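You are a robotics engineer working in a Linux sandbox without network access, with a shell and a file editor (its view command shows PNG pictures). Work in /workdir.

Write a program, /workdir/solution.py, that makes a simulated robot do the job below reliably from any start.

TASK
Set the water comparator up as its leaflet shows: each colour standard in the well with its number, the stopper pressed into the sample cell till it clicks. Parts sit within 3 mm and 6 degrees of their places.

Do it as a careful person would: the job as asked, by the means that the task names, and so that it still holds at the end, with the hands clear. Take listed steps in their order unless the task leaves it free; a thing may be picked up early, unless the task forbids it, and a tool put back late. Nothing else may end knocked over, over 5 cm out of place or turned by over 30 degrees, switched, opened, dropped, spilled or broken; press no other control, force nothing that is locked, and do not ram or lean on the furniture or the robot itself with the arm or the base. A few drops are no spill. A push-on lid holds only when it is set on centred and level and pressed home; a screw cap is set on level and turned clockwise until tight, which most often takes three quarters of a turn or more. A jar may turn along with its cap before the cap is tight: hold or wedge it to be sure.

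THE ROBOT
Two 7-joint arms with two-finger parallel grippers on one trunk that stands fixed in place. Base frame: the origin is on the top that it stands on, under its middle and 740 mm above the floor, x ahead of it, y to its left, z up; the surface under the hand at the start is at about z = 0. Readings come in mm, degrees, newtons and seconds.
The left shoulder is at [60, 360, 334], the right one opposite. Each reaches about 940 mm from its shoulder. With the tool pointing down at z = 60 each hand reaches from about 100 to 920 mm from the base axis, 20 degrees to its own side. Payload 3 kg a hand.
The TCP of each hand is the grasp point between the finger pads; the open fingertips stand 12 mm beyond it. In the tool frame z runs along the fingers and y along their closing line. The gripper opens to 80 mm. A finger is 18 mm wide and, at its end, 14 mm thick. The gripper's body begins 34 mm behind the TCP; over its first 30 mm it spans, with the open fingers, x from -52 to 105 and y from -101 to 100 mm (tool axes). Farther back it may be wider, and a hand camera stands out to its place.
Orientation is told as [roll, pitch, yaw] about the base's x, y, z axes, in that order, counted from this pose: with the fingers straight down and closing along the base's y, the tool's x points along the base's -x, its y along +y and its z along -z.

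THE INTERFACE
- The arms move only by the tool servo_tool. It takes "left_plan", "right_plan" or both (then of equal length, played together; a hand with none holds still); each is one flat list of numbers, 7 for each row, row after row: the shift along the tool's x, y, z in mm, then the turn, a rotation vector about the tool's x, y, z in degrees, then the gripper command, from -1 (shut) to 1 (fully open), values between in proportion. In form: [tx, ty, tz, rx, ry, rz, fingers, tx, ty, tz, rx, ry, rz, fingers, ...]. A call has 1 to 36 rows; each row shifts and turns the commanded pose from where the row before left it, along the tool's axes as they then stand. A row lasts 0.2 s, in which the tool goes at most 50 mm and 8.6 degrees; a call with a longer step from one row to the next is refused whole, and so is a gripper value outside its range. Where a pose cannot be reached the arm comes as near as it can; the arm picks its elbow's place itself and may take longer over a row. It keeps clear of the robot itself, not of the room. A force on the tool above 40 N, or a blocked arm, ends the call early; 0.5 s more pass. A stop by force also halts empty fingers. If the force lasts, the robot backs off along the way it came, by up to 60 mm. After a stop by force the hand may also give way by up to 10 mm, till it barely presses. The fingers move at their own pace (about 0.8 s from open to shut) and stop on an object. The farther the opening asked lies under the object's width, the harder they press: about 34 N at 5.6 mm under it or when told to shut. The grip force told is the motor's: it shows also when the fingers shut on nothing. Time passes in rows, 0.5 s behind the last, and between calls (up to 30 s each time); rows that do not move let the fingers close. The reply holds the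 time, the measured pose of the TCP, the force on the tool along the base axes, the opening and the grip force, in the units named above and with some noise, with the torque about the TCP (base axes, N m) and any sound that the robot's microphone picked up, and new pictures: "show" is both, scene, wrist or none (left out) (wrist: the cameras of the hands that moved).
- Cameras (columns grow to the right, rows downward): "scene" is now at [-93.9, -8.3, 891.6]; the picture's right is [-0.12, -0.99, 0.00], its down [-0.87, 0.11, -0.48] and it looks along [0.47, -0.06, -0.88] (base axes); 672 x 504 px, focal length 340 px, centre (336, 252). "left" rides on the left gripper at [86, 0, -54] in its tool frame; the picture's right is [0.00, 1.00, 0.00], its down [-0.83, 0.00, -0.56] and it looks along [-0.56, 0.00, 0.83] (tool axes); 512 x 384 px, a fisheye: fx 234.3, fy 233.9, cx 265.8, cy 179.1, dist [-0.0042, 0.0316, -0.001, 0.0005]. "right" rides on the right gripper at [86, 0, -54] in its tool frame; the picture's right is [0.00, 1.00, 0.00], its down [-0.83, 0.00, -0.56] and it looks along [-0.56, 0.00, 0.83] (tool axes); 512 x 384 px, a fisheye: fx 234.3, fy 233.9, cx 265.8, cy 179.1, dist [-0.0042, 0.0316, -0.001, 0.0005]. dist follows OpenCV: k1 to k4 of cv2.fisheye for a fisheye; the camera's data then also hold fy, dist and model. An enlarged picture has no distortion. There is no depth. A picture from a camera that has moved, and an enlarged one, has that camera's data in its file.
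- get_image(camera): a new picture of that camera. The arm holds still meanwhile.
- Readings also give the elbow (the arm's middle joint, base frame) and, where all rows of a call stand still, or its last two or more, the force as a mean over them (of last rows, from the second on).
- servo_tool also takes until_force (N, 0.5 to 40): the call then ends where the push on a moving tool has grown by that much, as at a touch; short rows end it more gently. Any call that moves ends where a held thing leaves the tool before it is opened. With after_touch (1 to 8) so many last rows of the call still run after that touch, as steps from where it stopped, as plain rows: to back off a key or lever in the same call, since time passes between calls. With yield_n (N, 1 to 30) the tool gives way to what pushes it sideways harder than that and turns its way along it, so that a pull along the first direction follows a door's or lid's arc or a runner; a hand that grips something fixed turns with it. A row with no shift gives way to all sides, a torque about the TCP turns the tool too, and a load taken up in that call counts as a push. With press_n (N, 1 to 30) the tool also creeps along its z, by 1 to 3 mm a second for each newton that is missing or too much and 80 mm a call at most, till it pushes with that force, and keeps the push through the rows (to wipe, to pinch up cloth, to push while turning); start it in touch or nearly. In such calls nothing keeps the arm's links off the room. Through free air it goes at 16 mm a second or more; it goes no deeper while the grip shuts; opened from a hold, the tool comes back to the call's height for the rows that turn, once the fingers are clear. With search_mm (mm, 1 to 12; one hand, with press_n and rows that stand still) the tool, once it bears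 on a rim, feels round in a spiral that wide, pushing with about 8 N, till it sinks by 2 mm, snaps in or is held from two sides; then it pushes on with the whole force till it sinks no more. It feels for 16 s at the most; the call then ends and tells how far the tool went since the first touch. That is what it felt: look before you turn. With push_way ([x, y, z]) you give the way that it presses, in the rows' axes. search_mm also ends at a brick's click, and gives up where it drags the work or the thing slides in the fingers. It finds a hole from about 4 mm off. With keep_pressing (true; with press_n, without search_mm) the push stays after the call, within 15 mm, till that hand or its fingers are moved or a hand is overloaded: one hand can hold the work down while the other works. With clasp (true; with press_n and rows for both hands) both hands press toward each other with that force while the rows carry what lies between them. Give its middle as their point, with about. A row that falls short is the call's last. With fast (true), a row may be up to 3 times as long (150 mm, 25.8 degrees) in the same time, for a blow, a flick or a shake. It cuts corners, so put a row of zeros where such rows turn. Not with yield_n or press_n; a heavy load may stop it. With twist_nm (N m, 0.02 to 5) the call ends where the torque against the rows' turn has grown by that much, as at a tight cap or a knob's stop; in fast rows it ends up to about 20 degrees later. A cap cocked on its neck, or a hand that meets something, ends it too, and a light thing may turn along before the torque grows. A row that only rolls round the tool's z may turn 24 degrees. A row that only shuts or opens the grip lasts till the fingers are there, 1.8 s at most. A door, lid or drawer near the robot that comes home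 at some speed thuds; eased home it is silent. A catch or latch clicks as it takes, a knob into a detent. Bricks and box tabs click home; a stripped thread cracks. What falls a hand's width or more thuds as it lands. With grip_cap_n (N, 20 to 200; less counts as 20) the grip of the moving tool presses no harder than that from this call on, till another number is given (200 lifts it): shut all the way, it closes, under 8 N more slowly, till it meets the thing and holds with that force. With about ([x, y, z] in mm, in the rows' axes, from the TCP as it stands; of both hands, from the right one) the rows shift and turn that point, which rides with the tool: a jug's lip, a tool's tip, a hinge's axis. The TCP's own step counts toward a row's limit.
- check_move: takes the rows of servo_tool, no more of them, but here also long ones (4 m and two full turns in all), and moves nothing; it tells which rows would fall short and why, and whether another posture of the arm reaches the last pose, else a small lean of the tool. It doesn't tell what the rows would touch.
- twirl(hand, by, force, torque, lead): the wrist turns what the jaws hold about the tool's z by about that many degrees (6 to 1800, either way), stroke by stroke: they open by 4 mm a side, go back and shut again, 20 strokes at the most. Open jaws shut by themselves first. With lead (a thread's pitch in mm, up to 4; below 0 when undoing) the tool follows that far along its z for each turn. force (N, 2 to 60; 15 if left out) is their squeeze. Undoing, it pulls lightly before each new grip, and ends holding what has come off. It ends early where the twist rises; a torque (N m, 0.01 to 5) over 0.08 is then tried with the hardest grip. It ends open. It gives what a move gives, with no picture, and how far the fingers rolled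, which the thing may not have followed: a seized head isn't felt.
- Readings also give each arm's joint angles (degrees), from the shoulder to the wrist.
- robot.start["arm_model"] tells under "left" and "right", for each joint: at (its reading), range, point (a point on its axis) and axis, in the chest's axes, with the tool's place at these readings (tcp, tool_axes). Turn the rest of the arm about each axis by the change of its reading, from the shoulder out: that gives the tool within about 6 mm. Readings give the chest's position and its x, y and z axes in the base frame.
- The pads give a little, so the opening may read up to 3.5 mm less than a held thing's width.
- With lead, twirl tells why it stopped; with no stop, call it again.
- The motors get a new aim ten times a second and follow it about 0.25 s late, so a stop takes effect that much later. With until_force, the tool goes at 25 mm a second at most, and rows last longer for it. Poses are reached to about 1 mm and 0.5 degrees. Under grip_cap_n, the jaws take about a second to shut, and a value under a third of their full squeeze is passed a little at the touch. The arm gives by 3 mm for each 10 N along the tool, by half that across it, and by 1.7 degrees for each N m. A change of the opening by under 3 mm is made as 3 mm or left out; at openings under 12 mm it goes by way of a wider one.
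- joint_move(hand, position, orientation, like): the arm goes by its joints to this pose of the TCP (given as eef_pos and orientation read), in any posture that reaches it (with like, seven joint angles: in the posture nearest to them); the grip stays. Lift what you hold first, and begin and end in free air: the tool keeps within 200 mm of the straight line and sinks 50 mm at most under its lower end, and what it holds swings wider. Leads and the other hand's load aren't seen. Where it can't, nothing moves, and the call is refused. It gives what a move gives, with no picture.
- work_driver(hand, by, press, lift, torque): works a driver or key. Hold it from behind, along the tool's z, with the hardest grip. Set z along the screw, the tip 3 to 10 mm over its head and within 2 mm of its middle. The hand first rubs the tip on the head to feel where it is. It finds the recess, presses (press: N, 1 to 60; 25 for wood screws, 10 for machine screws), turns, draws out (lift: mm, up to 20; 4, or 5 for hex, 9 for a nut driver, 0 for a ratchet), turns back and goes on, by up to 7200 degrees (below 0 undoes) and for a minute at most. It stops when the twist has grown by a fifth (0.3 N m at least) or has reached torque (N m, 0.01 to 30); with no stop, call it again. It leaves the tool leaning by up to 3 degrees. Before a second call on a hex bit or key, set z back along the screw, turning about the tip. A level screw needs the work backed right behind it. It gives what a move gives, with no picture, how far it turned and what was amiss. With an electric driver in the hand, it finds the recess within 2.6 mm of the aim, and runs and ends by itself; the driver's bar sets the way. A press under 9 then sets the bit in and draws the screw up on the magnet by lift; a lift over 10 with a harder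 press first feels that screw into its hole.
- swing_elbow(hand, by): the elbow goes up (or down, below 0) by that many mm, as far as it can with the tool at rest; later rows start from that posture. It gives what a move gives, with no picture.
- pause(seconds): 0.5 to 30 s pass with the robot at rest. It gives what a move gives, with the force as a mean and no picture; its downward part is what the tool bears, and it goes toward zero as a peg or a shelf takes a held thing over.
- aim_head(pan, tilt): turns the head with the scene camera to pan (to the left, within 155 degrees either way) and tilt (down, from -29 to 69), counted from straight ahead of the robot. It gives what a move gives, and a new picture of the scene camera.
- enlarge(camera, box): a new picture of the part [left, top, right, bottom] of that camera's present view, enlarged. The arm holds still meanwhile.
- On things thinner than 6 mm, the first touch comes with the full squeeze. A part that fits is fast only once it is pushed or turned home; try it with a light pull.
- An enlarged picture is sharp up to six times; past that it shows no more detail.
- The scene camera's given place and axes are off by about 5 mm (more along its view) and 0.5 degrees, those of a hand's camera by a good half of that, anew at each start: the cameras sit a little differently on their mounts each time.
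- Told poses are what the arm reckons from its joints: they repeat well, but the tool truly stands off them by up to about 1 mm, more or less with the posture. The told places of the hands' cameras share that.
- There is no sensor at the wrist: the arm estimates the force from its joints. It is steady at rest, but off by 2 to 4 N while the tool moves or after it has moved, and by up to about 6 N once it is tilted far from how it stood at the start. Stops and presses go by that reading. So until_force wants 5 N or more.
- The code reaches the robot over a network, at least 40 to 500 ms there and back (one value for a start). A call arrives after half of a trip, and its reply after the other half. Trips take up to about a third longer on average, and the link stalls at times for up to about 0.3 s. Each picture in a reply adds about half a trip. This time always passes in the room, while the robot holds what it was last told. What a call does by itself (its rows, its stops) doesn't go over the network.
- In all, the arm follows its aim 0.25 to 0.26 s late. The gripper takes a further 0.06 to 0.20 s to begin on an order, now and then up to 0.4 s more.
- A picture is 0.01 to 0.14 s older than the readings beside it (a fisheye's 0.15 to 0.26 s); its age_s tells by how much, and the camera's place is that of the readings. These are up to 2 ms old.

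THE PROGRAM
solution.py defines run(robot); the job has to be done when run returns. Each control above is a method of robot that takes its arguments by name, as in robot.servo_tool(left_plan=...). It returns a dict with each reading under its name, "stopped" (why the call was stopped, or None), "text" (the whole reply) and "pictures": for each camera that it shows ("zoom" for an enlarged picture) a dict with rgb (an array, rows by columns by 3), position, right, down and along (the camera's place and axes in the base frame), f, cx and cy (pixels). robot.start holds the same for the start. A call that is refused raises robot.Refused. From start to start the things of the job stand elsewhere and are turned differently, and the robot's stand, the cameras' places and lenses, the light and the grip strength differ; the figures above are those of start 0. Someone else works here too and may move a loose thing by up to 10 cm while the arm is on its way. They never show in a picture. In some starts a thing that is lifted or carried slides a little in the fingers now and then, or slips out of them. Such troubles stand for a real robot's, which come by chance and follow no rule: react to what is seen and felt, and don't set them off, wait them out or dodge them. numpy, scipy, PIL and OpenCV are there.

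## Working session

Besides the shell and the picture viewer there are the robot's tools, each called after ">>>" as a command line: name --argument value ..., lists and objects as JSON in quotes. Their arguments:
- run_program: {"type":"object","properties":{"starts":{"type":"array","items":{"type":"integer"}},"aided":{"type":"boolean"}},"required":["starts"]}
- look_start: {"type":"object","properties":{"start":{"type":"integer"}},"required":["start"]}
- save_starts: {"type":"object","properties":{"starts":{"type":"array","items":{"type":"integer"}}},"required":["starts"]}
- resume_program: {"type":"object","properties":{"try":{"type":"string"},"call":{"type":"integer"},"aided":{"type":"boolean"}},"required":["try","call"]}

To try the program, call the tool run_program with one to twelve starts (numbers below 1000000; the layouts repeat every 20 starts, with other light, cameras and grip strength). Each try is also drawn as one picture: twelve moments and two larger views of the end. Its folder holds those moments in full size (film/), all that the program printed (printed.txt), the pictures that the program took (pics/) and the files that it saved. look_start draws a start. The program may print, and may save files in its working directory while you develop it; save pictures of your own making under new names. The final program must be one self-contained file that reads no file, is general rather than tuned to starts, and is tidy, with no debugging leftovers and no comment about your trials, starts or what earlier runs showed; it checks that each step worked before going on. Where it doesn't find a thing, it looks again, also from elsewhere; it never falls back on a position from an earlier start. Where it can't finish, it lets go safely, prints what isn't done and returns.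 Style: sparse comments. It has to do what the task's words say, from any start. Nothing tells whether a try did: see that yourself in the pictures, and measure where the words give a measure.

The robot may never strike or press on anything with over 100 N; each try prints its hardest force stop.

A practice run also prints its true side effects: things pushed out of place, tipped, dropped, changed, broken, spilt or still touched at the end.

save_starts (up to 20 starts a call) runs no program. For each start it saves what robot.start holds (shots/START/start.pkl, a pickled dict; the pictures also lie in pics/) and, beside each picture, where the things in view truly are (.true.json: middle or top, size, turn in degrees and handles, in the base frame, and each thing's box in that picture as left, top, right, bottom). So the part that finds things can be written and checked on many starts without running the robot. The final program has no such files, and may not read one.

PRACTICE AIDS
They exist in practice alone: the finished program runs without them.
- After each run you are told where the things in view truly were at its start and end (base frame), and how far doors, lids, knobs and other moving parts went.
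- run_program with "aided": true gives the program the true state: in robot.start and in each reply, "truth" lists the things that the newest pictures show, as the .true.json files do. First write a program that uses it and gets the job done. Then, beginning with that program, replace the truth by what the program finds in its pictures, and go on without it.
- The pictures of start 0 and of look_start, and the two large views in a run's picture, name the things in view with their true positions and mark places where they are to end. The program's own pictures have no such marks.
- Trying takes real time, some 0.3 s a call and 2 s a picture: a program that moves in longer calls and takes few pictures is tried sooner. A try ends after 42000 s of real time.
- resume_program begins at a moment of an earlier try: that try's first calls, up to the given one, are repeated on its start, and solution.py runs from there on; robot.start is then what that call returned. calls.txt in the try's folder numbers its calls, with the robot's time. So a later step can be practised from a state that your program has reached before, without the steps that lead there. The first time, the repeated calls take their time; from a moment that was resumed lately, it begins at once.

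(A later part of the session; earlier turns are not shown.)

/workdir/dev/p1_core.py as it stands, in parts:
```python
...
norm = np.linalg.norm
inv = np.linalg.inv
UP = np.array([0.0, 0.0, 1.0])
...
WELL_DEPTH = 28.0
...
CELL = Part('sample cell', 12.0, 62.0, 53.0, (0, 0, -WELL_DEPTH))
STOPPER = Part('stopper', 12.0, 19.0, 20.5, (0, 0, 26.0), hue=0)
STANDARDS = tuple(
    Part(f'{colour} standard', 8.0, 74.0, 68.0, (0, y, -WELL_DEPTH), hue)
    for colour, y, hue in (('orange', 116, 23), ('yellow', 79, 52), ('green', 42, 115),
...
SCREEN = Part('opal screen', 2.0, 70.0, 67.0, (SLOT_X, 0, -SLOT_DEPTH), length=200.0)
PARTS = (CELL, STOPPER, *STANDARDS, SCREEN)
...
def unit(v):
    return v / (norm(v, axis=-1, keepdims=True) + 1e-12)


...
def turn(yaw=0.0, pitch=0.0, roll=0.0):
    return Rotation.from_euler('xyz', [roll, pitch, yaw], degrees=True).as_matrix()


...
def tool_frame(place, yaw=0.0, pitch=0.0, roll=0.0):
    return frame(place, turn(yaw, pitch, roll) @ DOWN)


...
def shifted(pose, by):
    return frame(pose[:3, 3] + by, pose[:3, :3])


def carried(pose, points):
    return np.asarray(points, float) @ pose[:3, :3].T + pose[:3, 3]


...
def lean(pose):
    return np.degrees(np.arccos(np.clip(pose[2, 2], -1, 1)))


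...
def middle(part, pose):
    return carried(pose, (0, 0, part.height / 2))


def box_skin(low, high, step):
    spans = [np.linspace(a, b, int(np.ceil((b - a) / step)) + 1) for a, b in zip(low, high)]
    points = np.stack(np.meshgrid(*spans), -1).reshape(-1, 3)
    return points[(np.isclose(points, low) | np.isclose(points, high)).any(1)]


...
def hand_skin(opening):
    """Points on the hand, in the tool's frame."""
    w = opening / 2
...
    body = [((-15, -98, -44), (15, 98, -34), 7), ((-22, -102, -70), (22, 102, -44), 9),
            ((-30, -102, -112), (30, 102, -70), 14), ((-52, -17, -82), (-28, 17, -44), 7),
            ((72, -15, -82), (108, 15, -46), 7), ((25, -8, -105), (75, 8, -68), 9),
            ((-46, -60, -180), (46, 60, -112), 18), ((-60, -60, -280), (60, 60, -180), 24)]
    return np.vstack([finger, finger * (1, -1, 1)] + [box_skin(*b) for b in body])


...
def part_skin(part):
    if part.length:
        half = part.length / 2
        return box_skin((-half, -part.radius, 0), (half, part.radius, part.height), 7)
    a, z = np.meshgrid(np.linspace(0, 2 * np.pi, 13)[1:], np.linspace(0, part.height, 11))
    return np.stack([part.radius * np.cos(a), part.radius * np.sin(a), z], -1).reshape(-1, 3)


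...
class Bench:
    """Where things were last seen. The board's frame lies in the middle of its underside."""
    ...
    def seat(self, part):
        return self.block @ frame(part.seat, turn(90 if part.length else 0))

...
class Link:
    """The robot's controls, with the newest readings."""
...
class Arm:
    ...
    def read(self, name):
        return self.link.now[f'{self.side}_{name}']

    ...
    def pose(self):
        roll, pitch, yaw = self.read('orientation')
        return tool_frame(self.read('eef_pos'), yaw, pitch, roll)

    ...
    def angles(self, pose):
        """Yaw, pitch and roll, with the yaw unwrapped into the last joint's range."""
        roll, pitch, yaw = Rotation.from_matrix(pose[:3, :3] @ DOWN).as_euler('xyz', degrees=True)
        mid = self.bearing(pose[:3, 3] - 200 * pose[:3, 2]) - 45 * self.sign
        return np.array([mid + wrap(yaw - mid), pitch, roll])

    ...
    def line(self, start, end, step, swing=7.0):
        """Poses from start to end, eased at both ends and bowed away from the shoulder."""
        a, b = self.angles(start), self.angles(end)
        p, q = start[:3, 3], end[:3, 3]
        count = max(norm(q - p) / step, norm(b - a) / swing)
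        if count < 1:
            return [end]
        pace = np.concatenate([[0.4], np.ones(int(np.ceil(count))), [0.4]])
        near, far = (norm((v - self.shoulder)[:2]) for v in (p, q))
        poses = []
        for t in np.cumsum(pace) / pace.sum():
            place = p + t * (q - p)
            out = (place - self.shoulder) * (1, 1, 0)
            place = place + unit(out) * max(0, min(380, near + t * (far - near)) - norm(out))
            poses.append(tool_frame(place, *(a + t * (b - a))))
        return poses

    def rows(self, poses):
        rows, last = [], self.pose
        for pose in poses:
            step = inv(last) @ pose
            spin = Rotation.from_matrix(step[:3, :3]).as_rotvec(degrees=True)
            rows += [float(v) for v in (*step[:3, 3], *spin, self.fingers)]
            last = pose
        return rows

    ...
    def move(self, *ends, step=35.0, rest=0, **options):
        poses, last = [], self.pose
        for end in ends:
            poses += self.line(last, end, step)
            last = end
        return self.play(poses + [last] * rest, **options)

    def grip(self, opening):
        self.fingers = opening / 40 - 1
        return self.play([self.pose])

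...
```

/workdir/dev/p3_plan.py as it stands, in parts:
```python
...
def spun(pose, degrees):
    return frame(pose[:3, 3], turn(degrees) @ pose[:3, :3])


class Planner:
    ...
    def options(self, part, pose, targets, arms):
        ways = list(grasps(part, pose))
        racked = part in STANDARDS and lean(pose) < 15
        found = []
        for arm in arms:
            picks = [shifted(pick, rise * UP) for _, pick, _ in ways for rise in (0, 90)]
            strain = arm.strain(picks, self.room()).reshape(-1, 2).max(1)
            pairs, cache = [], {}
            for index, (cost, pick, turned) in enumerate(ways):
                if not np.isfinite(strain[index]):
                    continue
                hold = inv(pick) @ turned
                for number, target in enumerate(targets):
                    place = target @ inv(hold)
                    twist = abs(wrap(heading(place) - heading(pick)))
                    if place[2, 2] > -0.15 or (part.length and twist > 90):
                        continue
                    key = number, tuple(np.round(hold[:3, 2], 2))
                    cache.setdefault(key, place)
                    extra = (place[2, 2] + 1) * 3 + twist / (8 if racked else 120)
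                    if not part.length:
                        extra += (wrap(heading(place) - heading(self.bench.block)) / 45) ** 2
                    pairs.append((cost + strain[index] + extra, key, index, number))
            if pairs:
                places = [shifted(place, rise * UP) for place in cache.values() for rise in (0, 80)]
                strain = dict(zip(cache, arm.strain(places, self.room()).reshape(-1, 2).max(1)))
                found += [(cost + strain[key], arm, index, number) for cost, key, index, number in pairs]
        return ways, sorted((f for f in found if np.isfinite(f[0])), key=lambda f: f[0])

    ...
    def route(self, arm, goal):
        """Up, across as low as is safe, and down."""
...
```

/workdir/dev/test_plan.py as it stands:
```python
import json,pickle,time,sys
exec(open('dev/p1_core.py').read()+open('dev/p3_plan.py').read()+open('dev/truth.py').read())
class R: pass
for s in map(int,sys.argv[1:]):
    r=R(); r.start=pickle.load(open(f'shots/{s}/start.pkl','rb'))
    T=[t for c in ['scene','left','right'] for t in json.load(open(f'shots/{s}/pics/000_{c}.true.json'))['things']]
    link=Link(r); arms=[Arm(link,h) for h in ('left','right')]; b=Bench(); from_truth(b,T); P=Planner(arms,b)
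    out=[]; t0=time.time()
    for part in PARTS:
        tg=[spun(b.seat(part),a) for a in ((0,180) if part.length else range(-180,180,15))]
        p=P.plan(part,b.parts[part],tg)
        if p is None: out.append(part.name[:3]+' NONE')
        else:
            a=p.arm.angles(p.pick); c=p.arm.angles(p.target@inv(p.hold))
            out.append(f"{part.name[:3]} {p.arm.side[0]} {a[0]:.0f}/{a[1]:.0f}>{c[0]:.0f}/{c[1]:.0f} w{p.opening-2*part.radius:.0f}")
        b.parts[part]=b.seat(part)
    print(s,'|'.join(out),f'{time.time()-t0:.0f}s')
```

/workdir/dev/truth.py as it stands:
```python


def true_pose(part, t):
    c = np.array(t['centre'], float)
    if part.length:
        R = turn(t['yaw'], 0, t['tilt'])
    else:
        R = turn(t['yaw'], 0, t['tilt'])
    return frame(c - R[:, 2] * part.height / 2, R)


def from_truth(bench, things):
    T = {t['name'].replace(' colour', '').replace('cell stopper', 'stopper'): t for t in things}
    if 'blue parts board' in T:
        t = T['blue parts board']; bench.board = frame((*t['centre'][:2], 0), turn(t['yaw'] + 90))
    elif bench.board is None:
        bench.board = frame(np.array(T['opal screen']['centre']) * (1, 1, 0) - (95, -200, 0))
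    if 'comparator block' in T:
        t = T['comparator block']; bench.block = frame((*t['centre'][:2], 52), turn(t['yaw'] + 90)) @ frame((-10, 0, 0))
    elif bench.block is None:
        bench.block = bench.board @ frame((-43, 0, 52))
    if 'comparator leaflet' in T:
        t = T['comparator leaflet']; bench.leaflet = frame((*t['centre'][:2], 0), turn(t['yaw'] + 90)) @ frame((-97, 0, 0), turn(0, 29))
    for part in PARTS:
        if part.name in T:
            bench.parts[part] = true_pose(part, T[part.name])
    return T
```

```bash
cd /workdir; python3 - <<'EOF'
s=open('dev/p1_core.py').read()
old=s[s.index("    finger = np.vstack([box_skin((-9, w, -7)"):s.index("    body = [((-15")]
new='''    shank = box_skin((-10, w + 6, -34), (10, w + 14, -5), 4)
    shank[:, 1] += np.interp(shank[:, 2], (-23, -5), (13, 0))
    finger = np.vstack([box_skin((-9, w, -6), (9, w + 14, 12), 4), shank])
'''
s=s.replace(old,new).replace("8.0, 74.0, 65.0","8.0, 74.0, 68.0")
open('dev/p1_core.py','w').write(s)
s=open('dev/truth.py').read()
s=s.replace("R = turn(t['yaw'], t['tilt'])","R = turn(t['yaw'], 0, t['tilt'])")
open('dev/truth.py','w').write(s)
EOF
python3 dev/test_plan.py 0 3 6 10 13 16 17 19
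```

```text
0 sam l 0/0>-0/0 w18|sto l -180/0>-15/0 w18|ora r 0/0>0/0 w18|yel r 0/0>0/0 w18|gre r 0/0>0/0 w18|tea r 0/0>0/0 w18|blu r 0/12>0/12 w18|pur r 0/12>0/12 w18|opa l -90/0>-90/0 w18 3s
3 sam l -120/-12>-15/-12 w18|sto l -180/0>-15/0 w18|ora r 0/0>0/0 w18|yel r 0/0>0/0 w18|gre r 0/0>0/0 w18|tea r 0/12>0/12 w18|blu r 0/12>0/12 w18|pur r 0/25>0/25 w18|opa l -90/0>-90/0 w18 4s
6 sam l -150/0>-15/0 w18|sto l -120/-25>-45/-25 w18|ora r 0/0>0/0 w18|yel r 0/0>0/0 w18|gre l 0/12>-0/12 w18|tea l -15/25>-15/25 w18|blu l -15/25>-15/25 w18|pur l -15/25>-15/25 w18|opa l -90/0>-90/0 w18 3s
10 sam l -15/12>-15/12 w18|sto l -105/12>-15/12 w18|ora r 0/0>0/0 w18|yel r 30/0>30/0 w18|gre r 0/0>0/0 w18|tea r 0/0>0/0 w18|blu r 15/-12>15/-12 w18|pur r 30/0>30/0 w18|opa r 90/0>90/0 w18 3s
13 sam NONE|sto l 0/0>0/0 w18|ora r 0/0>0/0 w18|yel r 0/0>0/0 w18|gre r 0/0>0/0 w18|tea r 0/0>0/0 w18|blu r 0/12>0/12 w18|pur r 0/12>0/12 w18|opa l -90/0>-90/0 w18 3s
16 sam l -135/0>-15/0 w18|sto l -120/12>-15/12 w18|ora r 0/0>0/0 w18|yel r -45/35>-45/35 w12|gre r 0/0>0/0 w18|tea r 0/25>0/25 w18|blu r 0/0>0/0 w18|pur r 30/25>45/25 w18|opa r 90/0>90/0 w18 3s
17 sam l 15/0>15/0 w18|sto l -180/0>-15/0 w18|ora r 0/0>0/0 w18|yel r 0/0>0/0 w18|gre r 0/0>0/0 w18|tea r 0/12>0/12 w18|blu r 0/12>0/12 w18|pur r 0/25>0/25 w18|opa l -90/0>-90/0 w18 3s
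19 sam l -45/-12>-15/-12 w18|sto l -15/-12>-15/-12 w18|ora r 0/0>0/0 w18|yel r 0/0>0/0 w18|gre r 0/0>0/0 w18|tea r 0/12>0/12 w18|blu r 0/12>0/12 w18|pur r 0/25>0/25 w18|opa l -90/0>-90/0 w18 3s
```

```bash
cd /workdir; df -h . | tail -1; cat > dev/aided.py <<'EOF'


import pickle


def project(p, P):
    d = np.asarray(P, float) - p['position']
    x, y, z = d @ p['right'], d @ p['down'], d @ p['along']
    if 'dist' in p:
        r = np.hypot(x, y) + 1e-9; t = np.arctan2(r, z); k = p['dist']; t2 = t * t
        s = t * (1 + t2 * (k[0] + t2 * (k[1] + t2 * (k[2] + t2 * k[3])))) / r
        return np.stack([p['cx'] + p['f'] * x * s, p['cy'] + p['fy'] * y * s], -1)
    return np.stack([p['cx'] + p['f'] * x / z, p['cy'] + p['f'] * y / z], -1)


def run(robot):
    link = Link(robot); arms = [Arm(link, h) for h in ('left', 'right')]; bench = Bench()
    planner = Planner(arms, bench); truth = {}; records = []
    truth.update(from_truth(bench, robot.start['truth']))

    def rec(o, tag, part=None, **more):
        old = {p: T.copy() for p, T in bench.parts.items()}; oldb = bench.block.copy()
        truth.update(from_truth(bench, o.get('truth', [])))
        if norm(oldb - bench.block) > 2: print('   !! block moved', oldb[:3, 3], bench.block[:3, 3])
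        for p, T in bench.parts.items():
            if p in old and (p is not part or tag in ('hover', 'grasp')) and not (p is CELL and part is STOPPER) and norm(T[:3, 3] - old[p][:3, 3]) > 3:
                print('   !! moved', p.name, tag, old[p][:3, 3].round(), T[:3, 3].round(), 't', link.now['t'])
        for cam, p in o['pictures'].items():
            q = {k: v for k, v in p.items() if k != 'rgb'}; q['png'] = cv2.imencode('.png', p['rgb'])[1]
            records.append(dict(tag=tag, cam=cam, pic=q, part=part and part.name, truth=dict(truth), now={k: v for k, v in link.now.items() if k.startswith(('left_', 'right_'))}, **more))
        return o

    def zoom(cam, p, pts, tag, part=None, pad=8):
        uv = project(p, pts); lo, hi = uv.min(0) - pad, uv.max(0) + pad
        H, W = p['rgb'].shape[:2]
        b = [int(max(0, lo[0])), int(max(0, lo[1])), int(min(W, hi[0])), int(min(H, hi[1]))]
        try: return rec(link('enlarge', camera=cam, box=b), tag, part, of=cam, box=b)
        except robot.Refused as e: print('refused', b, e)

    def say(arm, o, what):
        ex = [l[:70] for l in o['text'].split('\n') if 'joints allow' not in l and not l.startswith(('t:', 'left_', 'right_', 'chest', 'head pan'))]
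        if ex or what in ('hover', 'insert', 'press'): print(' ', what, o['t'], arm.read('eef_pos'), 'F', arm.read('contact_force'), 'w', arm.opening, np.round(arm.read('joint angles')).astype(int) if what == 'hover' else '', ex or '')
        return o

    def park(arm):
        goal = tool_frame((330, 680 * arm.sign, 330), 30 * arm.sign)
        if norm(arm.pose[:3, 3] - goal[:3, 3]) > 20:
            arm.fingers = 1.0
            arm.move(shifted(arm.pose, max(0, 200 - arm.pose[2, 3]) * UP), goal, step=45)

    def survey(tag):
        for arm in arms: park(arm)
        o = rec(link('get_image', camera='scene'), tag)
        for y in (-330, 0, 330):
            zoom('scene', o['pictures']['scene'], carried(bench.board, [(x, y + d, z) for x in (-200, 130) for d in (-190, 190) for z in (0, 70)]), tag, pad=0)

    try:
        survey('survey')
        for arm in arms:
            o = rec(link('get_image', camera=arm.side), 'fingers')
            for s in (-1, 1):
                zoom(arm.side, o['pictures'][arm.side], carried(arm.pose, box_skin((-9, 47 * s - 12, -20), (9, 47 * s + 12, 12), 30)), 'fingers')
        for part in PARTS:
            for attempt in range(3):
                if lean(bench.parts[part]) > 10: print(part.name, 'is down', truth[part.name]); break
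                plan = planner.plan(part, bench.parts[part], [spun(bench.seat(part), a) for a in ((0, 180) if part.length else range(-180, 180, 15))])
                if plan is None: print('no plan', part.name); break
                arm = plan.arm; before = bench.parts[part].copy()
                print(part.name, arm.side, arm.angles(plan.pick).round())
                park(arms[arm.sign > 0])
                arm.fingers = plan.opening / 40 - 1
                o = rec(say(arm, arm.move(*planner.route(arm, shifted(plan.pick, 45 * UP)), rest=2, show='wrist'), 'hover'), 'hover', part)
                if norm(before[:3, 3] - bench.parts[part][:3, 3]) > 3: continue
                zoom(arm.side, o['pictures'][arm.side], carried(before, part_skin(part)), 'hover', part, 20)
                if norm(before[:3, 3] - bench.parts[part][:3, 3]) > 3: continue
                o = rec(say(arm, arm.move(plan.pick, step=10, rest=1, until_force=8, show='wrist'), 'down'), 'grasp', part)
                if norm(before[:3, 3] - bench.parts[part][:3, 3]) > 3:
                    arm.move(shifted(arm.pose, 60 * UP)); continue
                arm.grip(0); arm.load = (part, plan.hold)
                place = plan.target @ inv(plan.hold)
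                drop = 9 if part is STOPPER else WELL_DEPTH
                o = say(arm, arm.move(shifted(arm.pose, 35 * UP), step=10), 'lift')
                if not o['stopped']:
                    o = rec(say(arm, arm.move(*planner.route(arm, shifted(place, (drop + 20) * UP)), step=25, rest=2, show='wrist'), 'carry'), 'over', part)
                if not o['stopped']:
                    o = rec(say(arm, arm.move(shifted(place, (drop + 6) * UP), step=10, rest=2, show='wrist'), 'near'), 'near', part)
                if o['stopped'] or arm.opening < part.radius:
                    arm.load = None; link('pause', seconds=2); survey('lost'); print('   LOST', truth[part.name]); continue
                t = truth[part.name]; want = middle(part, arm.pose @ plan.hold)
                print('   in hand off', (t['centre'] - want).round(1), 'tilt', t['tilt'])
                if part is SCREEN:
                    o = rec(link('get_image', camera='scene'), 'near', part)
                    zoom('scene', o['pictures']['scene'], carried(bench.block, box_skin((-34, -137, 0), (54, 137, 80), 300)), 'near', part, 2)
                else:
                    zoom(arm.side, o['pictures'][arm.side], np.vstack([carried(arm.pose @ plan.hold, part_skin(part)), carried(bench.seat(part), [(0, 0, 28 if part is not STOPPER else -10)])]), 'near', part, 15)
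                for i in range(2):
                    if norm((arm.pose - place)[:2, 3]) > 0.3: arm.move(shifted(place, (drop + 2) * UP), rest=1)
                o = say(arm, arm.move(shifted(place, -4 * UP), step=4, until_force=30 if part is STOPPER else 14), 'insert')
                print('   short by', (arm.pose - place)[:3, 3].round(1))
                arm.grip(2 * part.radius + 7); arm.load = None
                o = rec(say(arm, arm.move(shifted(arm.pose, 45 * UP), step=15, rest=2, show='wrist'), 'off'), 'after', part)
                t = truth[part.name]; print('   ->', t['centre'], t['yaw'], t['tilt'], (t['centre'] - middle(part, bench.seat(part))).round(1))
                break
        survey('end')
    except Trouble as e:
        print('TROUBLE', e, link.now['text'])
    finally:
        pickle.dump(records, open('records.pkl', 'wb'))
        print('\n' * 3000)
EOF
cat dev/p1_core.py dev/p3_plan.py dev/truth.py dev/aided.py > solution.py
```

```text
/dev/vda        252G  1.5G   80G   2% /
```

>>> run_program --starts '[1,3]' --aided true

```text
start 1: the program crashed; ended at 15 s after 13 calls; force stops 0; side effects: none; picture: runs/008_start1/film.png
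truly, at the start (base frame, mm): orange colour standard middle [367.0, 247.0, 49.0], turned -90.0 degrees; yellow colour standard middle [292.0, 295.0, 49.0], turned -90.0 degrees; green colour standard middle [367.0, 199.0, 49.0], turned -90.0 degrees; teal colour standard middle [292.0, 199.0, 49.0], turned -90.0 degrees; blue colour standard middle [367.0, 295.0, 49.0], turned -90.0 degrees; purple colour standard middle [292.0, 247.0, 49.0], turned -90.0 degrees; sample cell middle [199.0, -124.0, 31.0], turned 48.0 degrees; opal screen middle [442.0, -200.0, 47.0], turned -90.0 degrees; cell stopper middle [336.0, -309.0, 22.0], turned 38.0 degrees; comparator leaflet middle [609.0, -29.0, 133.0], turned -94.0 degrees; comparator block middle [314.0, 0.0, 32.0], turned -90.0 degrees; blue work t-shirt middle [355.0, 568.0, 44.0], its own corners (two of the hem, then the upper outer ends) [[449.0, 577.0, 5.0], [344.0, 548.0, 2.0], [435.0, 697.0, 12.0], [424.0, 508.0, 1.0]], the middle of its top edge [244.0, 600.0, 5.0], 12% lying open; blue parts board middle [347.0, 0.0, 18.0], turned -90.0 degrees
truly, at the end (base frame, mm): orange colour standard middle [367.0, 247.0, 49.0], turned -90.0 degrees; yellow colour standard middle [292.0, 295.0, 49.0], turned -90.0 degrees; green colour standard middle [367.0, 199.0, 49.0], turned -90.0 degrees; teal colour standard middle [292.0, 199.0, 49.0], turned -90.0 degrees; blue colour standard middle [367.0, 295.0, 49.0], turned -90.0 degrees; purple colour standard middle [292.0, 247.0, 49.0], turned -90.0 degrees; sample cell middle [199.0, -124.0, 31.0], turned 48.0 degrees; opal screen middle [442.0, -200.0, 47.0], turned -90.0 degrees; cell stopper middle [336.0, -309.0, 22.0], turned 38.0 degrees; blue work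 t-shirt middle [355.0, 568.0, 44.0], its own corners (two of the hem, then the upper outer ends) [[449.0, 577.0, 5.0], [344.0, 548.0, 2.0], [435.0, 697.0, 12.0], [424.0, 508.0, 1.0]], the middle of its top edge [244.0, 600.0, 5.0], 12% lying open; folded blue t-shirt middle [190.0, 881.0, 29.0], turned -89.0 degrees; folded blue t-shirt middle [207.0, 886.0, 9.0], turned -91.0 degrees














































































































































































































































































































































































































































































































































































































































































































































































































































































































































































































































































































































































































































































































































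Traceback (most recent call last):
  File "solution.py", line 574, in run
    o = rec(say(arm, arm.move(*planner.route(arm, shifted(plan.pick, 45 * UP)), rest=2, show='wrist'), 'hover'), 'hover', part)
                     ~~~~~~~~^^^^^^^^^^^^^^^^^^^^^^^^^^^^^^^^^^^^^^^^^^^^^^^^^^^^^^^^^^^^^^^^^^^^^^^^
  File "solution.py", line 341, in move
    return self.play(poses + [last] * rest, **options)
           ~~~~~~~~~^^^^^^^^^^^^^^^^^^^^^^^^^^^^^^^^^^
  File "solution.py", line 327, in play
    reply = self.link('servo_tool', **{f'{self.side}_plan': self.rows(batch)},
  File "solution.py", line 204, in __call__
    reply = getattr(self.robot, control)(**arguments)
Refused: row 11 steps farther than a row can; nothing moved

start 3: the program crashed; ended at 9 s after 13 calls; force stops 0; side effects: none; picture: runs/008_start3/film.png
truly, at the start (base frame, mm): orange colour standard middle [367.0, 197.0, 49.0], turned -90.0 degrees; yellow colour standard middle [292.0, 245.0, 49.0], turned -90.0 degrees; green colour standard middle [367.0, 149.0, 49.0], turned -90.0 degrees; teal colour standard middle [292.0, 149.0, 49.0], turned -90.0 degrees; blue colour standard middle [367.0, 245.0, 49.0], turned -90.0 degrees; purple colour standard middle [292.0, 197.0, 49.0], turned -90.0 degrees; sample cell middle [226.0, -281.0, 43.0], turned -61.0 degrees; opal screen middle [442.0, -250.0, 47.0], turned -90.0 degrees; cell stopper middle [409.0, -286.0, 22.0], turned -134.0 degrees; comparator leaflet middle [607.0, -105.0, 133.0], turned -92.0 degrees; comparator block middle [314.0, -50.0, 32.0], turned -90.0 degrees; blue parts board middle [347.0, -50.0, 18.0], turned -90.0 degrees
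truly, at the end (base frame, mm): orange colour standard middle [367.0, 197.0, 49.0], turned -90.0 degrees; yellow colour standard middle [292.0, 245.0, 49.0], turned -90.0 degrees; green colour standard middle [367.0, 149.0, 49.0], turned -90.0 degrees; teal colour standard middle [292.0, 149.0, 49.0], turned -90.0 degrees; blue colour standard middle [367.0, 245.0, 49.0], turned -90.0 degrees; purple colour standard middle [292.0, 197.0, 49.0], turned -90.0 degrees; sample cell middle [226.0, -281.0, 43.0], turned -61.0 degrees; opal screen middle [442.0, -250.0, 47.0], turned -90.0 degrees; cell stopper middle [409.0, -286.0, 22.0], turned -134.0 degrees; blue work t-shirt middle [355.0, 518.0, 44.0], its own corners (two of the hem, then the upper outer ends) [[449.0, 527.0, 5.0], [344.0, 498.0, 2.0], [435.0, 647.0, 12.0], [424.0, 458.0, 1.0]], the middle of its top edge [244.0, 550.0, 5.0], 12% lying open; folded blue t-shirt middle [190.0, 831.0, 29.0], turned -89.0 degrees; folded blue t-shirt middle [207.0, 836.0, 9.0], turned -91.0 degrees














































































































































































































































































































































































































































































































































































































































































































































































































































































































































































































































































































































































































































































































































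Traceback (most recent call last):
  File "solution.py", line 574, in run
    o = rec(say(arm, arm.move(*planner.route(arm, shifted(plan.pick, 45 * UP)), rest=2, show='wrist'), 'hover'), 'hover', part)
                     ~~~~~~~~^^^^^^^^^^^^^^^^^^^^^^^^^^^^^^^^^^^^^^^^^^^^^^^^^^^^^^^^^^^^^^^^^^^^^^^^
  File "solution.py", line 341, in move
    return self.play(poses + [last] * rest, **options)
           ~~~~~~~~~^^^^^^^^^^^^^^^^^^^^^^^^^^^^^^^^^^
  File "solution.py", line 327, in play
    reply = self.link('servo_tool', **{f'{self.side}_plan': self.rows(batch)},
  File "solution.py", line 204, in __call__
    reply = getattr(self.robot, control)(**arguments)
Refused: row 11 steps farther than a row can; nothing moved
```

```bash
cd /workdir; python3 - <<'EOF'
s=open('dev/p1_core.py').read()
old=s[s.index("        a, b = self.angles(start), self.angles(end)"):s.index("    def rows(self")]
new='''        a, b = self.angles(start), self.angles(end)
        p, q = start[:3, 3], end[:3, 3]
        t = np.linspace(0, 1, 50)[:, None]
        places, angles = p + t * (q - p), a + t * (b - a)
        out = (places - self.shoulder) * (1, 1, 0)
        reach = norm(out, axis=1, keepdims=True)
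        places += unit(out) * np.maximum(0, np.minimum(380, reach[0] + t * (reach[-1] - reach[0])) - reach)
        effort = np.maximum(norm(np.diff(places, axis=0), axis=1) / step, norm(b - a) / 49 / swing)
        effort = np.concatenate([[0], np.cumsum(effort)])
        if effort[-1] < 1:
            return [end]
        pace = np.cumsum([0.4] + [1] * int(np.ceil(effort[-1])) + [0.4])
        marks = pace / pace[-1] * effort[-1]
        samples = np.column_stack([np.interp(marks, effort, c) for c in np.hstack([places, angles]).T])
        return [tool_frame(s[:3], *s[3:]) for s in samples]

'''
s=s.replace(old,new)
open('dev/p1_core.py','w').write(s)
s=open('dev/aided.py').read()
s=s.replace("        print('\\n' * 3000)\n","        sys.stdout.flush()\n").replace("import pickle","import pickle, sys").replace("def run(robot):\n","def run(robot):\n    sys.stdout = open('log.txt', 'w')\n")
open('dev/aided.py','w').write(s)
EOF
cat dev/p1_core.py dev/p3_plan.py dev/truth.py dev/aided.py > solution.py
```

```text
(no output)
```

>>> run_program --starts '[1,3]' --aided true

```text
start 1: the program ran to its end; ended at 306 s after 131 calls; force stops 0; side effects: none; picture: runs/009_start1/film.png
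truly, at the start (base frame, mm): orange colour standard middle [367.0, 247.0, 49.0], turned -90.0 degrees; yellow colour standard middle [292.0, 295.0, 49.0], turned -90.0 degrees; green colour standard middle [367.0, 199.0, 49.0], turned -90.0 degrees; teal colour standard middle [292.0, 199.0, 49.0], turned -90.0 degrees; blue colour standard middle [367.0, 295.0, 49.0], turned -90.0 degrees; purple colour standard middle [292.0, 247.0, 49.0], turned -90.0 degrees; sample cell middle [199.0, -124.0, 31.0], turned 48.0 degrees; opal screen middle [442.0, -200.0, 47.0], turned -90.0 degrees; cell stopper middle [336.0, -309.0, 22.0], turned 38.0 degrees; comparator leaflet middle [609.0, -29.0, 133.0], turned -94.0 degrees; comparator block middle [314.0, 0.0, 32.0], turned -90.0 degrees; blue work t-shirt middle [355.0, 568.0, 44.0], its own corners (two of the hem, then the upper outer ends) [[449.0, 577.0, 5.0], [344.0, 548.0, 2.0], [435.0, 697.0, 12.0], [424.0, 508.0, 1.0]], the middle of its top edge [244.0, 600.0, 5.0], 12% lying open; blue parts board middle [347.0, 0.0, 18.0], turned -90.0 degrees
truly, at the end (base frame, mm): orange colour standard middle [304.0, 116.0, 61.0], turned -90.0 degrees; yellow colour standard middle [304.0, 79.0, 61.0], turned -90.0 degrees; green colour standard middle [304.0, 42.0, 61.0], turned -90.0 degrees; teal colour standard middle [304.0, -42.0, 61.0], turned -90.0 degrees; blue colour standard middle [304.0, -79.0, 61.0], turned -75.0 degrees; purple colour standard middle [304.0, -116.0, 61.0], turned -90.0 degrees; sample cell middle [304.0, 0.0, 55.0], turned 45.0 degrees; opal screen middle [345.0, 0.0, 59.0], turned -90.0 degrees; cell stopper middle [304.0, 0.0, 89.0], turned 38.0 degrees; blue work t-shirt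 middle [355.0, 568.0, 44.0], its own corners (two of the hem, then the upper outer ends) [[449.0, 577.0, 5.0], [344.0, 548.0, 2.0], [435.0, 697.0, 12.0], [424.0, 508.0, 1.0]], the middle of its top edge [244.0, 600.0, 5.0], 12% lying open; folded blue t-shirt middle [190.0, 881.0, 29.0], turned -89.0 degrees; folded blue t-shirt middle [207.0, 886.0, 9.0], turned -91.0 degrees

start 3: the program ran to its end; ended at 264 s after 131 calls; force stops 0; side effects: none; picture: runs/009_start3/film.png
truly, at the start (base frame, mm): orange colour standard middle [367.0, 197.0, 49.0], turned -90.0 degrees; yellow colour standard middle [292.0, 245.0, 49.0], turned -90.0 degrees; green colour standard middle [367.0, 149.0, 49.0], turned -90.0 degrees; teal colour standard middle [292.0, 149.0, 49.0], turned -90.0 degrees; blue colour standard middle [367.0, 245.0, 49.0], turned -90.0 degrees; purple colour standard middle [292.0, 197.0, 49.0], turned -90.0 degrees; sample cell middle [226.0, -281.0, 43.0], turned -61.0 degrees; opal screen middle [442.0, -250.0, 47.0], turned -90.0 degrees; cell stopper middle [409.0, -286.0, 22.0], turned -134.0 degrees; comparator leaflet middle [607.0, -105.0, 133.0], turned -92.0 degrees; comparator block middle [314.0, -50.0, 32.0], turned -90.0 degrees; blue parts board middle [347.0, -50.0, 18.0], turned -90.0 degrees
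truly, at the end (base frame, mm): orange colour standard middle [304.0, 66.0, 61.0], turned -90.0 degrees; yellow colour standard middle [304.0, 29.0, 61.0], turned -90.0 degrees; green colour standard middle [304.0, -8.0, 61.0], turned -90.0 degrees; teal colour standard middle [304.0, -92.0, 61.0], turned -90.0 degrees; blue colour standard middle [304.0, -129.0, 61.0], turned -90.0 degrees; purple colour standard middle [304.0, -166.0, 61.0], turned -90.0 degrees; sample cell middle [304.0, -50.0, 55.0], turned 44.0 degrees; opal screen middle [345.0, -50.0, 59.0], turned -90.0 degrees; cell stopper middle [304.0, -50.0, 89.0], turned 32.0 degrees; blue work t-shirt middle [355.0, 518.0, 44.0], its own corners (two of the hem, then the upper outer ends) [[449.0, 527.0, 5.0], [344.0, 498.0, 2.0], [435.0, 647.0, 12.0], [424.0, 458.0, 1.0]], the middle of its top edge [244.0, 550.0, 5.0], 12% lying open; folded blue t-shirt middle [190.0, 831.0, 29.0], turned -89.0 degrees; folded blue t-shirt middle [207.0, 836.0, 9.0], turned -91.0 degrees
```

```bash
cd /workdir; ls runs/009_start1; cut -c1-190 runs/009_start1/log.txt | grep -v '^   ->' ; grep -v 'hover\|->' runs/009_start3/log.txt | cut -c1-170
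```

```text
calls.txt
film
film.png
log.txt
pics
printed.txt
records.pkl
solution.py
sample cell left [0. 0. 0.]
  hover 22.7 [199.4, -124.0, 99.6] F [0.9, -1.6, 3.5] w 41.9 [ 36  21  35 136 -25  29  92] 
   in hand off [-0.2  0.2 -0.1] tilt 0
  insert 40.4 [304.6, -0.8, 77.5] F [-1.2, -1.9, 2.5] w 23.4  ['stopped in row 12 (left hand): the force on the tool changed by as muc']
   short by [ 0.6 -0.8  0.5]
stopper left [0. 0. 0.]
  hover 48.3 [335.6, -308.4, 77.6] F [0.1, -0.7, 0.7] w 42.2 [ 48  53  26  82 -27  52  81] 
   in hand off [ 1.1  0.4 -0.2] tilt 0
  insert 68.3 [304.1, -0.9, 100.0] F [-2.6, 0.1, 17.1] w 23.7  
   short by [ 0.1 -0.9  1.5]
orange standard right [0. 0. 0.]
  hover 87.1 [367.4, 246.7, 124.5] F [1.6, -0.6, -1.1] w 34.4 [ 79  39 -19  96  16  48  54] 
   in hand off [-0.7  0.4 -0.5] tilt 0
  insert 106.9 [304.7, 116.9, 92.3] F [-2.1, -4.5, 12.4] w 15.4  
   short by [0.7 0.9 0.3]
yellow standard right [0. 0. 0.]
  hover 116.1 [292.4, 295.2, 124.4] F [0.3, -1.3, -0.7] w 34.2 [ 58  41  15  91 -12  50  78] 
   in hand off [-0.1 -0.3 -0.3] tilt 0
  insert 138.1 [304.3, 78.9, 91.9] F [0.5, -0.2, 0.1] w 15.5  ['stopped in row 11 (right hand): the force on the tool changed by as mu']
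   short by [ 0.3 -0.1 -0.1]
green standard right [0. 0. 0.]
  hover 145.1 [367.2, 198.0, 125.2] F [0.4, -1.9, 0.7] w 33.4 [ 47  32  15 108 -12  42  68] 
   in hand off [-0.3 -0.7 -0.9] tilt 1
  insert 166.3 [304.4, 42.7, 92.6] F [-0.7, -3.1, 9.0] w 15.4  
   short by [0.4 0.7 0.6]
teal standard right [0. 0. 0.]
  hover 173.9 [292.0, 199.0, 124.6] F [1.2, 0.1, 0.0] w 34.2 [ 51  27  17 115 -12  39  76] 
   in hand off [-0.   0.   0.1] tilt 0
  insert 193.2 [304.2, -42.2, 92.4] F [0.0, -0.4, -0.6] w 15.4  ['stopped in row 12 (right hand): the force on the tool changed by as mu']
   short by [ 0.2 -0.2  0.4]
blue standard right [ 0. 12.  0.]
  hover 201.4 [368.2, 294.6, 125.0] F [1.2, 1.3, -0.4] w 34.4 [50 50 17 76 -2 62 63] 
   in hand off [ 0.1  0.3 -0.5] tilt 0
  insert 224.8 [304.2, -78.7, 92.4] F [-0.9, -0.8, -0.2] w 15.4  ['stopped in row 11 (right hand): the force on the tool changed by as mu']
   short by [0.2 0.3 0.4]
purple standard right [ 0. 12.  0.]
  hover 233.6 [292.2, 246.5, 125.2] F [0.8, -1.5, 0.8] w 34.2 [ 50  36  19 100   0  50  66] 
   in hand off [ 0.2 -0.3 -0.7] tilt 1
  insert 256.7 [303.9, -115.7, 92.8] F [-0.2, -0.1, -0.5] w 15.4  ['stopped in row 11 (right hand): the force on the tool changed by as mu']
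   short by [-0.1  0.3  0.8]
opal screen left [-90.   0.   0.]
  hover 273.5 [441.1, -200.2, 124.1] F [-0.7, -1.9, 1.5] w 22.1 [ 37  39  22  96 -18  48 -23] 
   in hand off [-0.3  1.2  0.2] tilt 0
  insert 292.8 [344.5, -0.3, 90.6] F [1.6, 0.1, 8.9] w 3.5  
   short by [ 0.5 -0.3 -0.4]
sample cell left [-120.  -12.    0.]
   in hand off [ 0.4  0.3 -0.1] tilt 0
  insert 34.0 [304.0, -50.4, 77.1] F [-0.4, 2.9, 10.6] w 24.0  
   short by [ 0.  -0.4  0.1]
stopper left [-180.    0.    0.]
   in hand off [-0.8  0.2  0.2] tilt 0
  insert 60.9 [304.6, -51.3, 99.0] F [-0.3, 1.7, 10.7] w 23.8  
   short by [ 0.6 -1.3  0.5]
orange standard right [0. 0. 0.]
   in hand off [-0.3 -0.2  0.7] tilt 0
  insert 95.6 [303.8, 66.4, 91.7] F [-0.9, 0.1, 11.7] w 16.3  
   short by [-0.2  0.4 -0.3]
yellow standard right [0. 0. 0.]
   in hand off [ 0.3 -0.6 -0.1] tilt 0
  insert 121.3 [304.3, 29.3, 92.6] F [-2.9, -2.4, 13.9] w 15.4  
   short by [0.3 0.3 0.6]
green standard right [0. 0. 0.]
   in hand off [ 0.1 -0.6 -0.6] tilt 0
  insert 145.0 [304.4, -7.6, 92.5] F [-0.7, -0.5, 1.9] w 15.6  ['stopped in row 11 (right hand): the force on the tool changed by as mu']
   short by [0.4 0.4 0.5]
teal standard right [ 0. 12.  0.]
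   in hand off [ 0.6 -0.6 -0.1] tilt 1
  insert 169.5 [304.4, -91.8, 91.8] F [-1.5, 0.2, 2.6] w 16.3  ['stopped in row 11 (right hand): the force on the tool changed by as mu']
   short by [ 0.4  0.2 -0.2]
blue standard right [ 0. 12.  0.]
   in hand off [-0.  -0.3  0.2] tilt 0
  insert 194.3 [304.5, -128.7, 91.6] F [-2.0, 0.5, 1.2] w 16.3  ['stopped in row 12 (right hand): the force on the tool changed by as mu']
   short by [ 0.5  0.3 -0.4]
purple standard right [ 0. 25.  0.]
   in hand off [ 0.3 -0.  -0.3] tilt 1
  insert 220.2 [304.7, -165.8, 92.1] F [-2.5, -0.6, 1.6] w 16.1  ['stopped in row 11 (right hand): the force on the tool changed by as mu']
   short by [0.7 0.2 0.1]
opal screen left [-90.   0.   0.]
   in hand off [ 0.5  0.8 -0.1] tilt 0
  insert 253.9 [344.2, -50.5, 90.7] F [2.7, 0.6, 6.7] w 3.6  
   short by [ 0.2 -0.5 -0.3]
```

```bash
cd /workdir; python3 - <<'EOF'
s=open('dev/aided.py').read()
s=s.replace("""                o = say(arm, arm.move(shifted(place, -4 * UP), step=4, until_force=30 if part is STOPPER else 14), 'insert')
""","""                if part is STOPPER:
                    o = say(arm, arm.move(shifted(place, -12 * UP), step=1, until_force=30), 'insert')
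                else:
                    o = say(arm, arm.move(shifted(place, -4 * UP), step=4, until_force=14), 'insert')
""")
open('dev/aided.py','w').write(s)
s=open('dev/p3_plan.py').read()
s=s.replace("twist / (8 if racked else 120)","twist / (2 if racked else 120)")
open('dev/p3_plan.py','w').write(s)
EOF
cat dev/p1_core.py dev/p3_plan.py dev/truth.py dev/aided.py > solution.py
```

```text
(no output)
```

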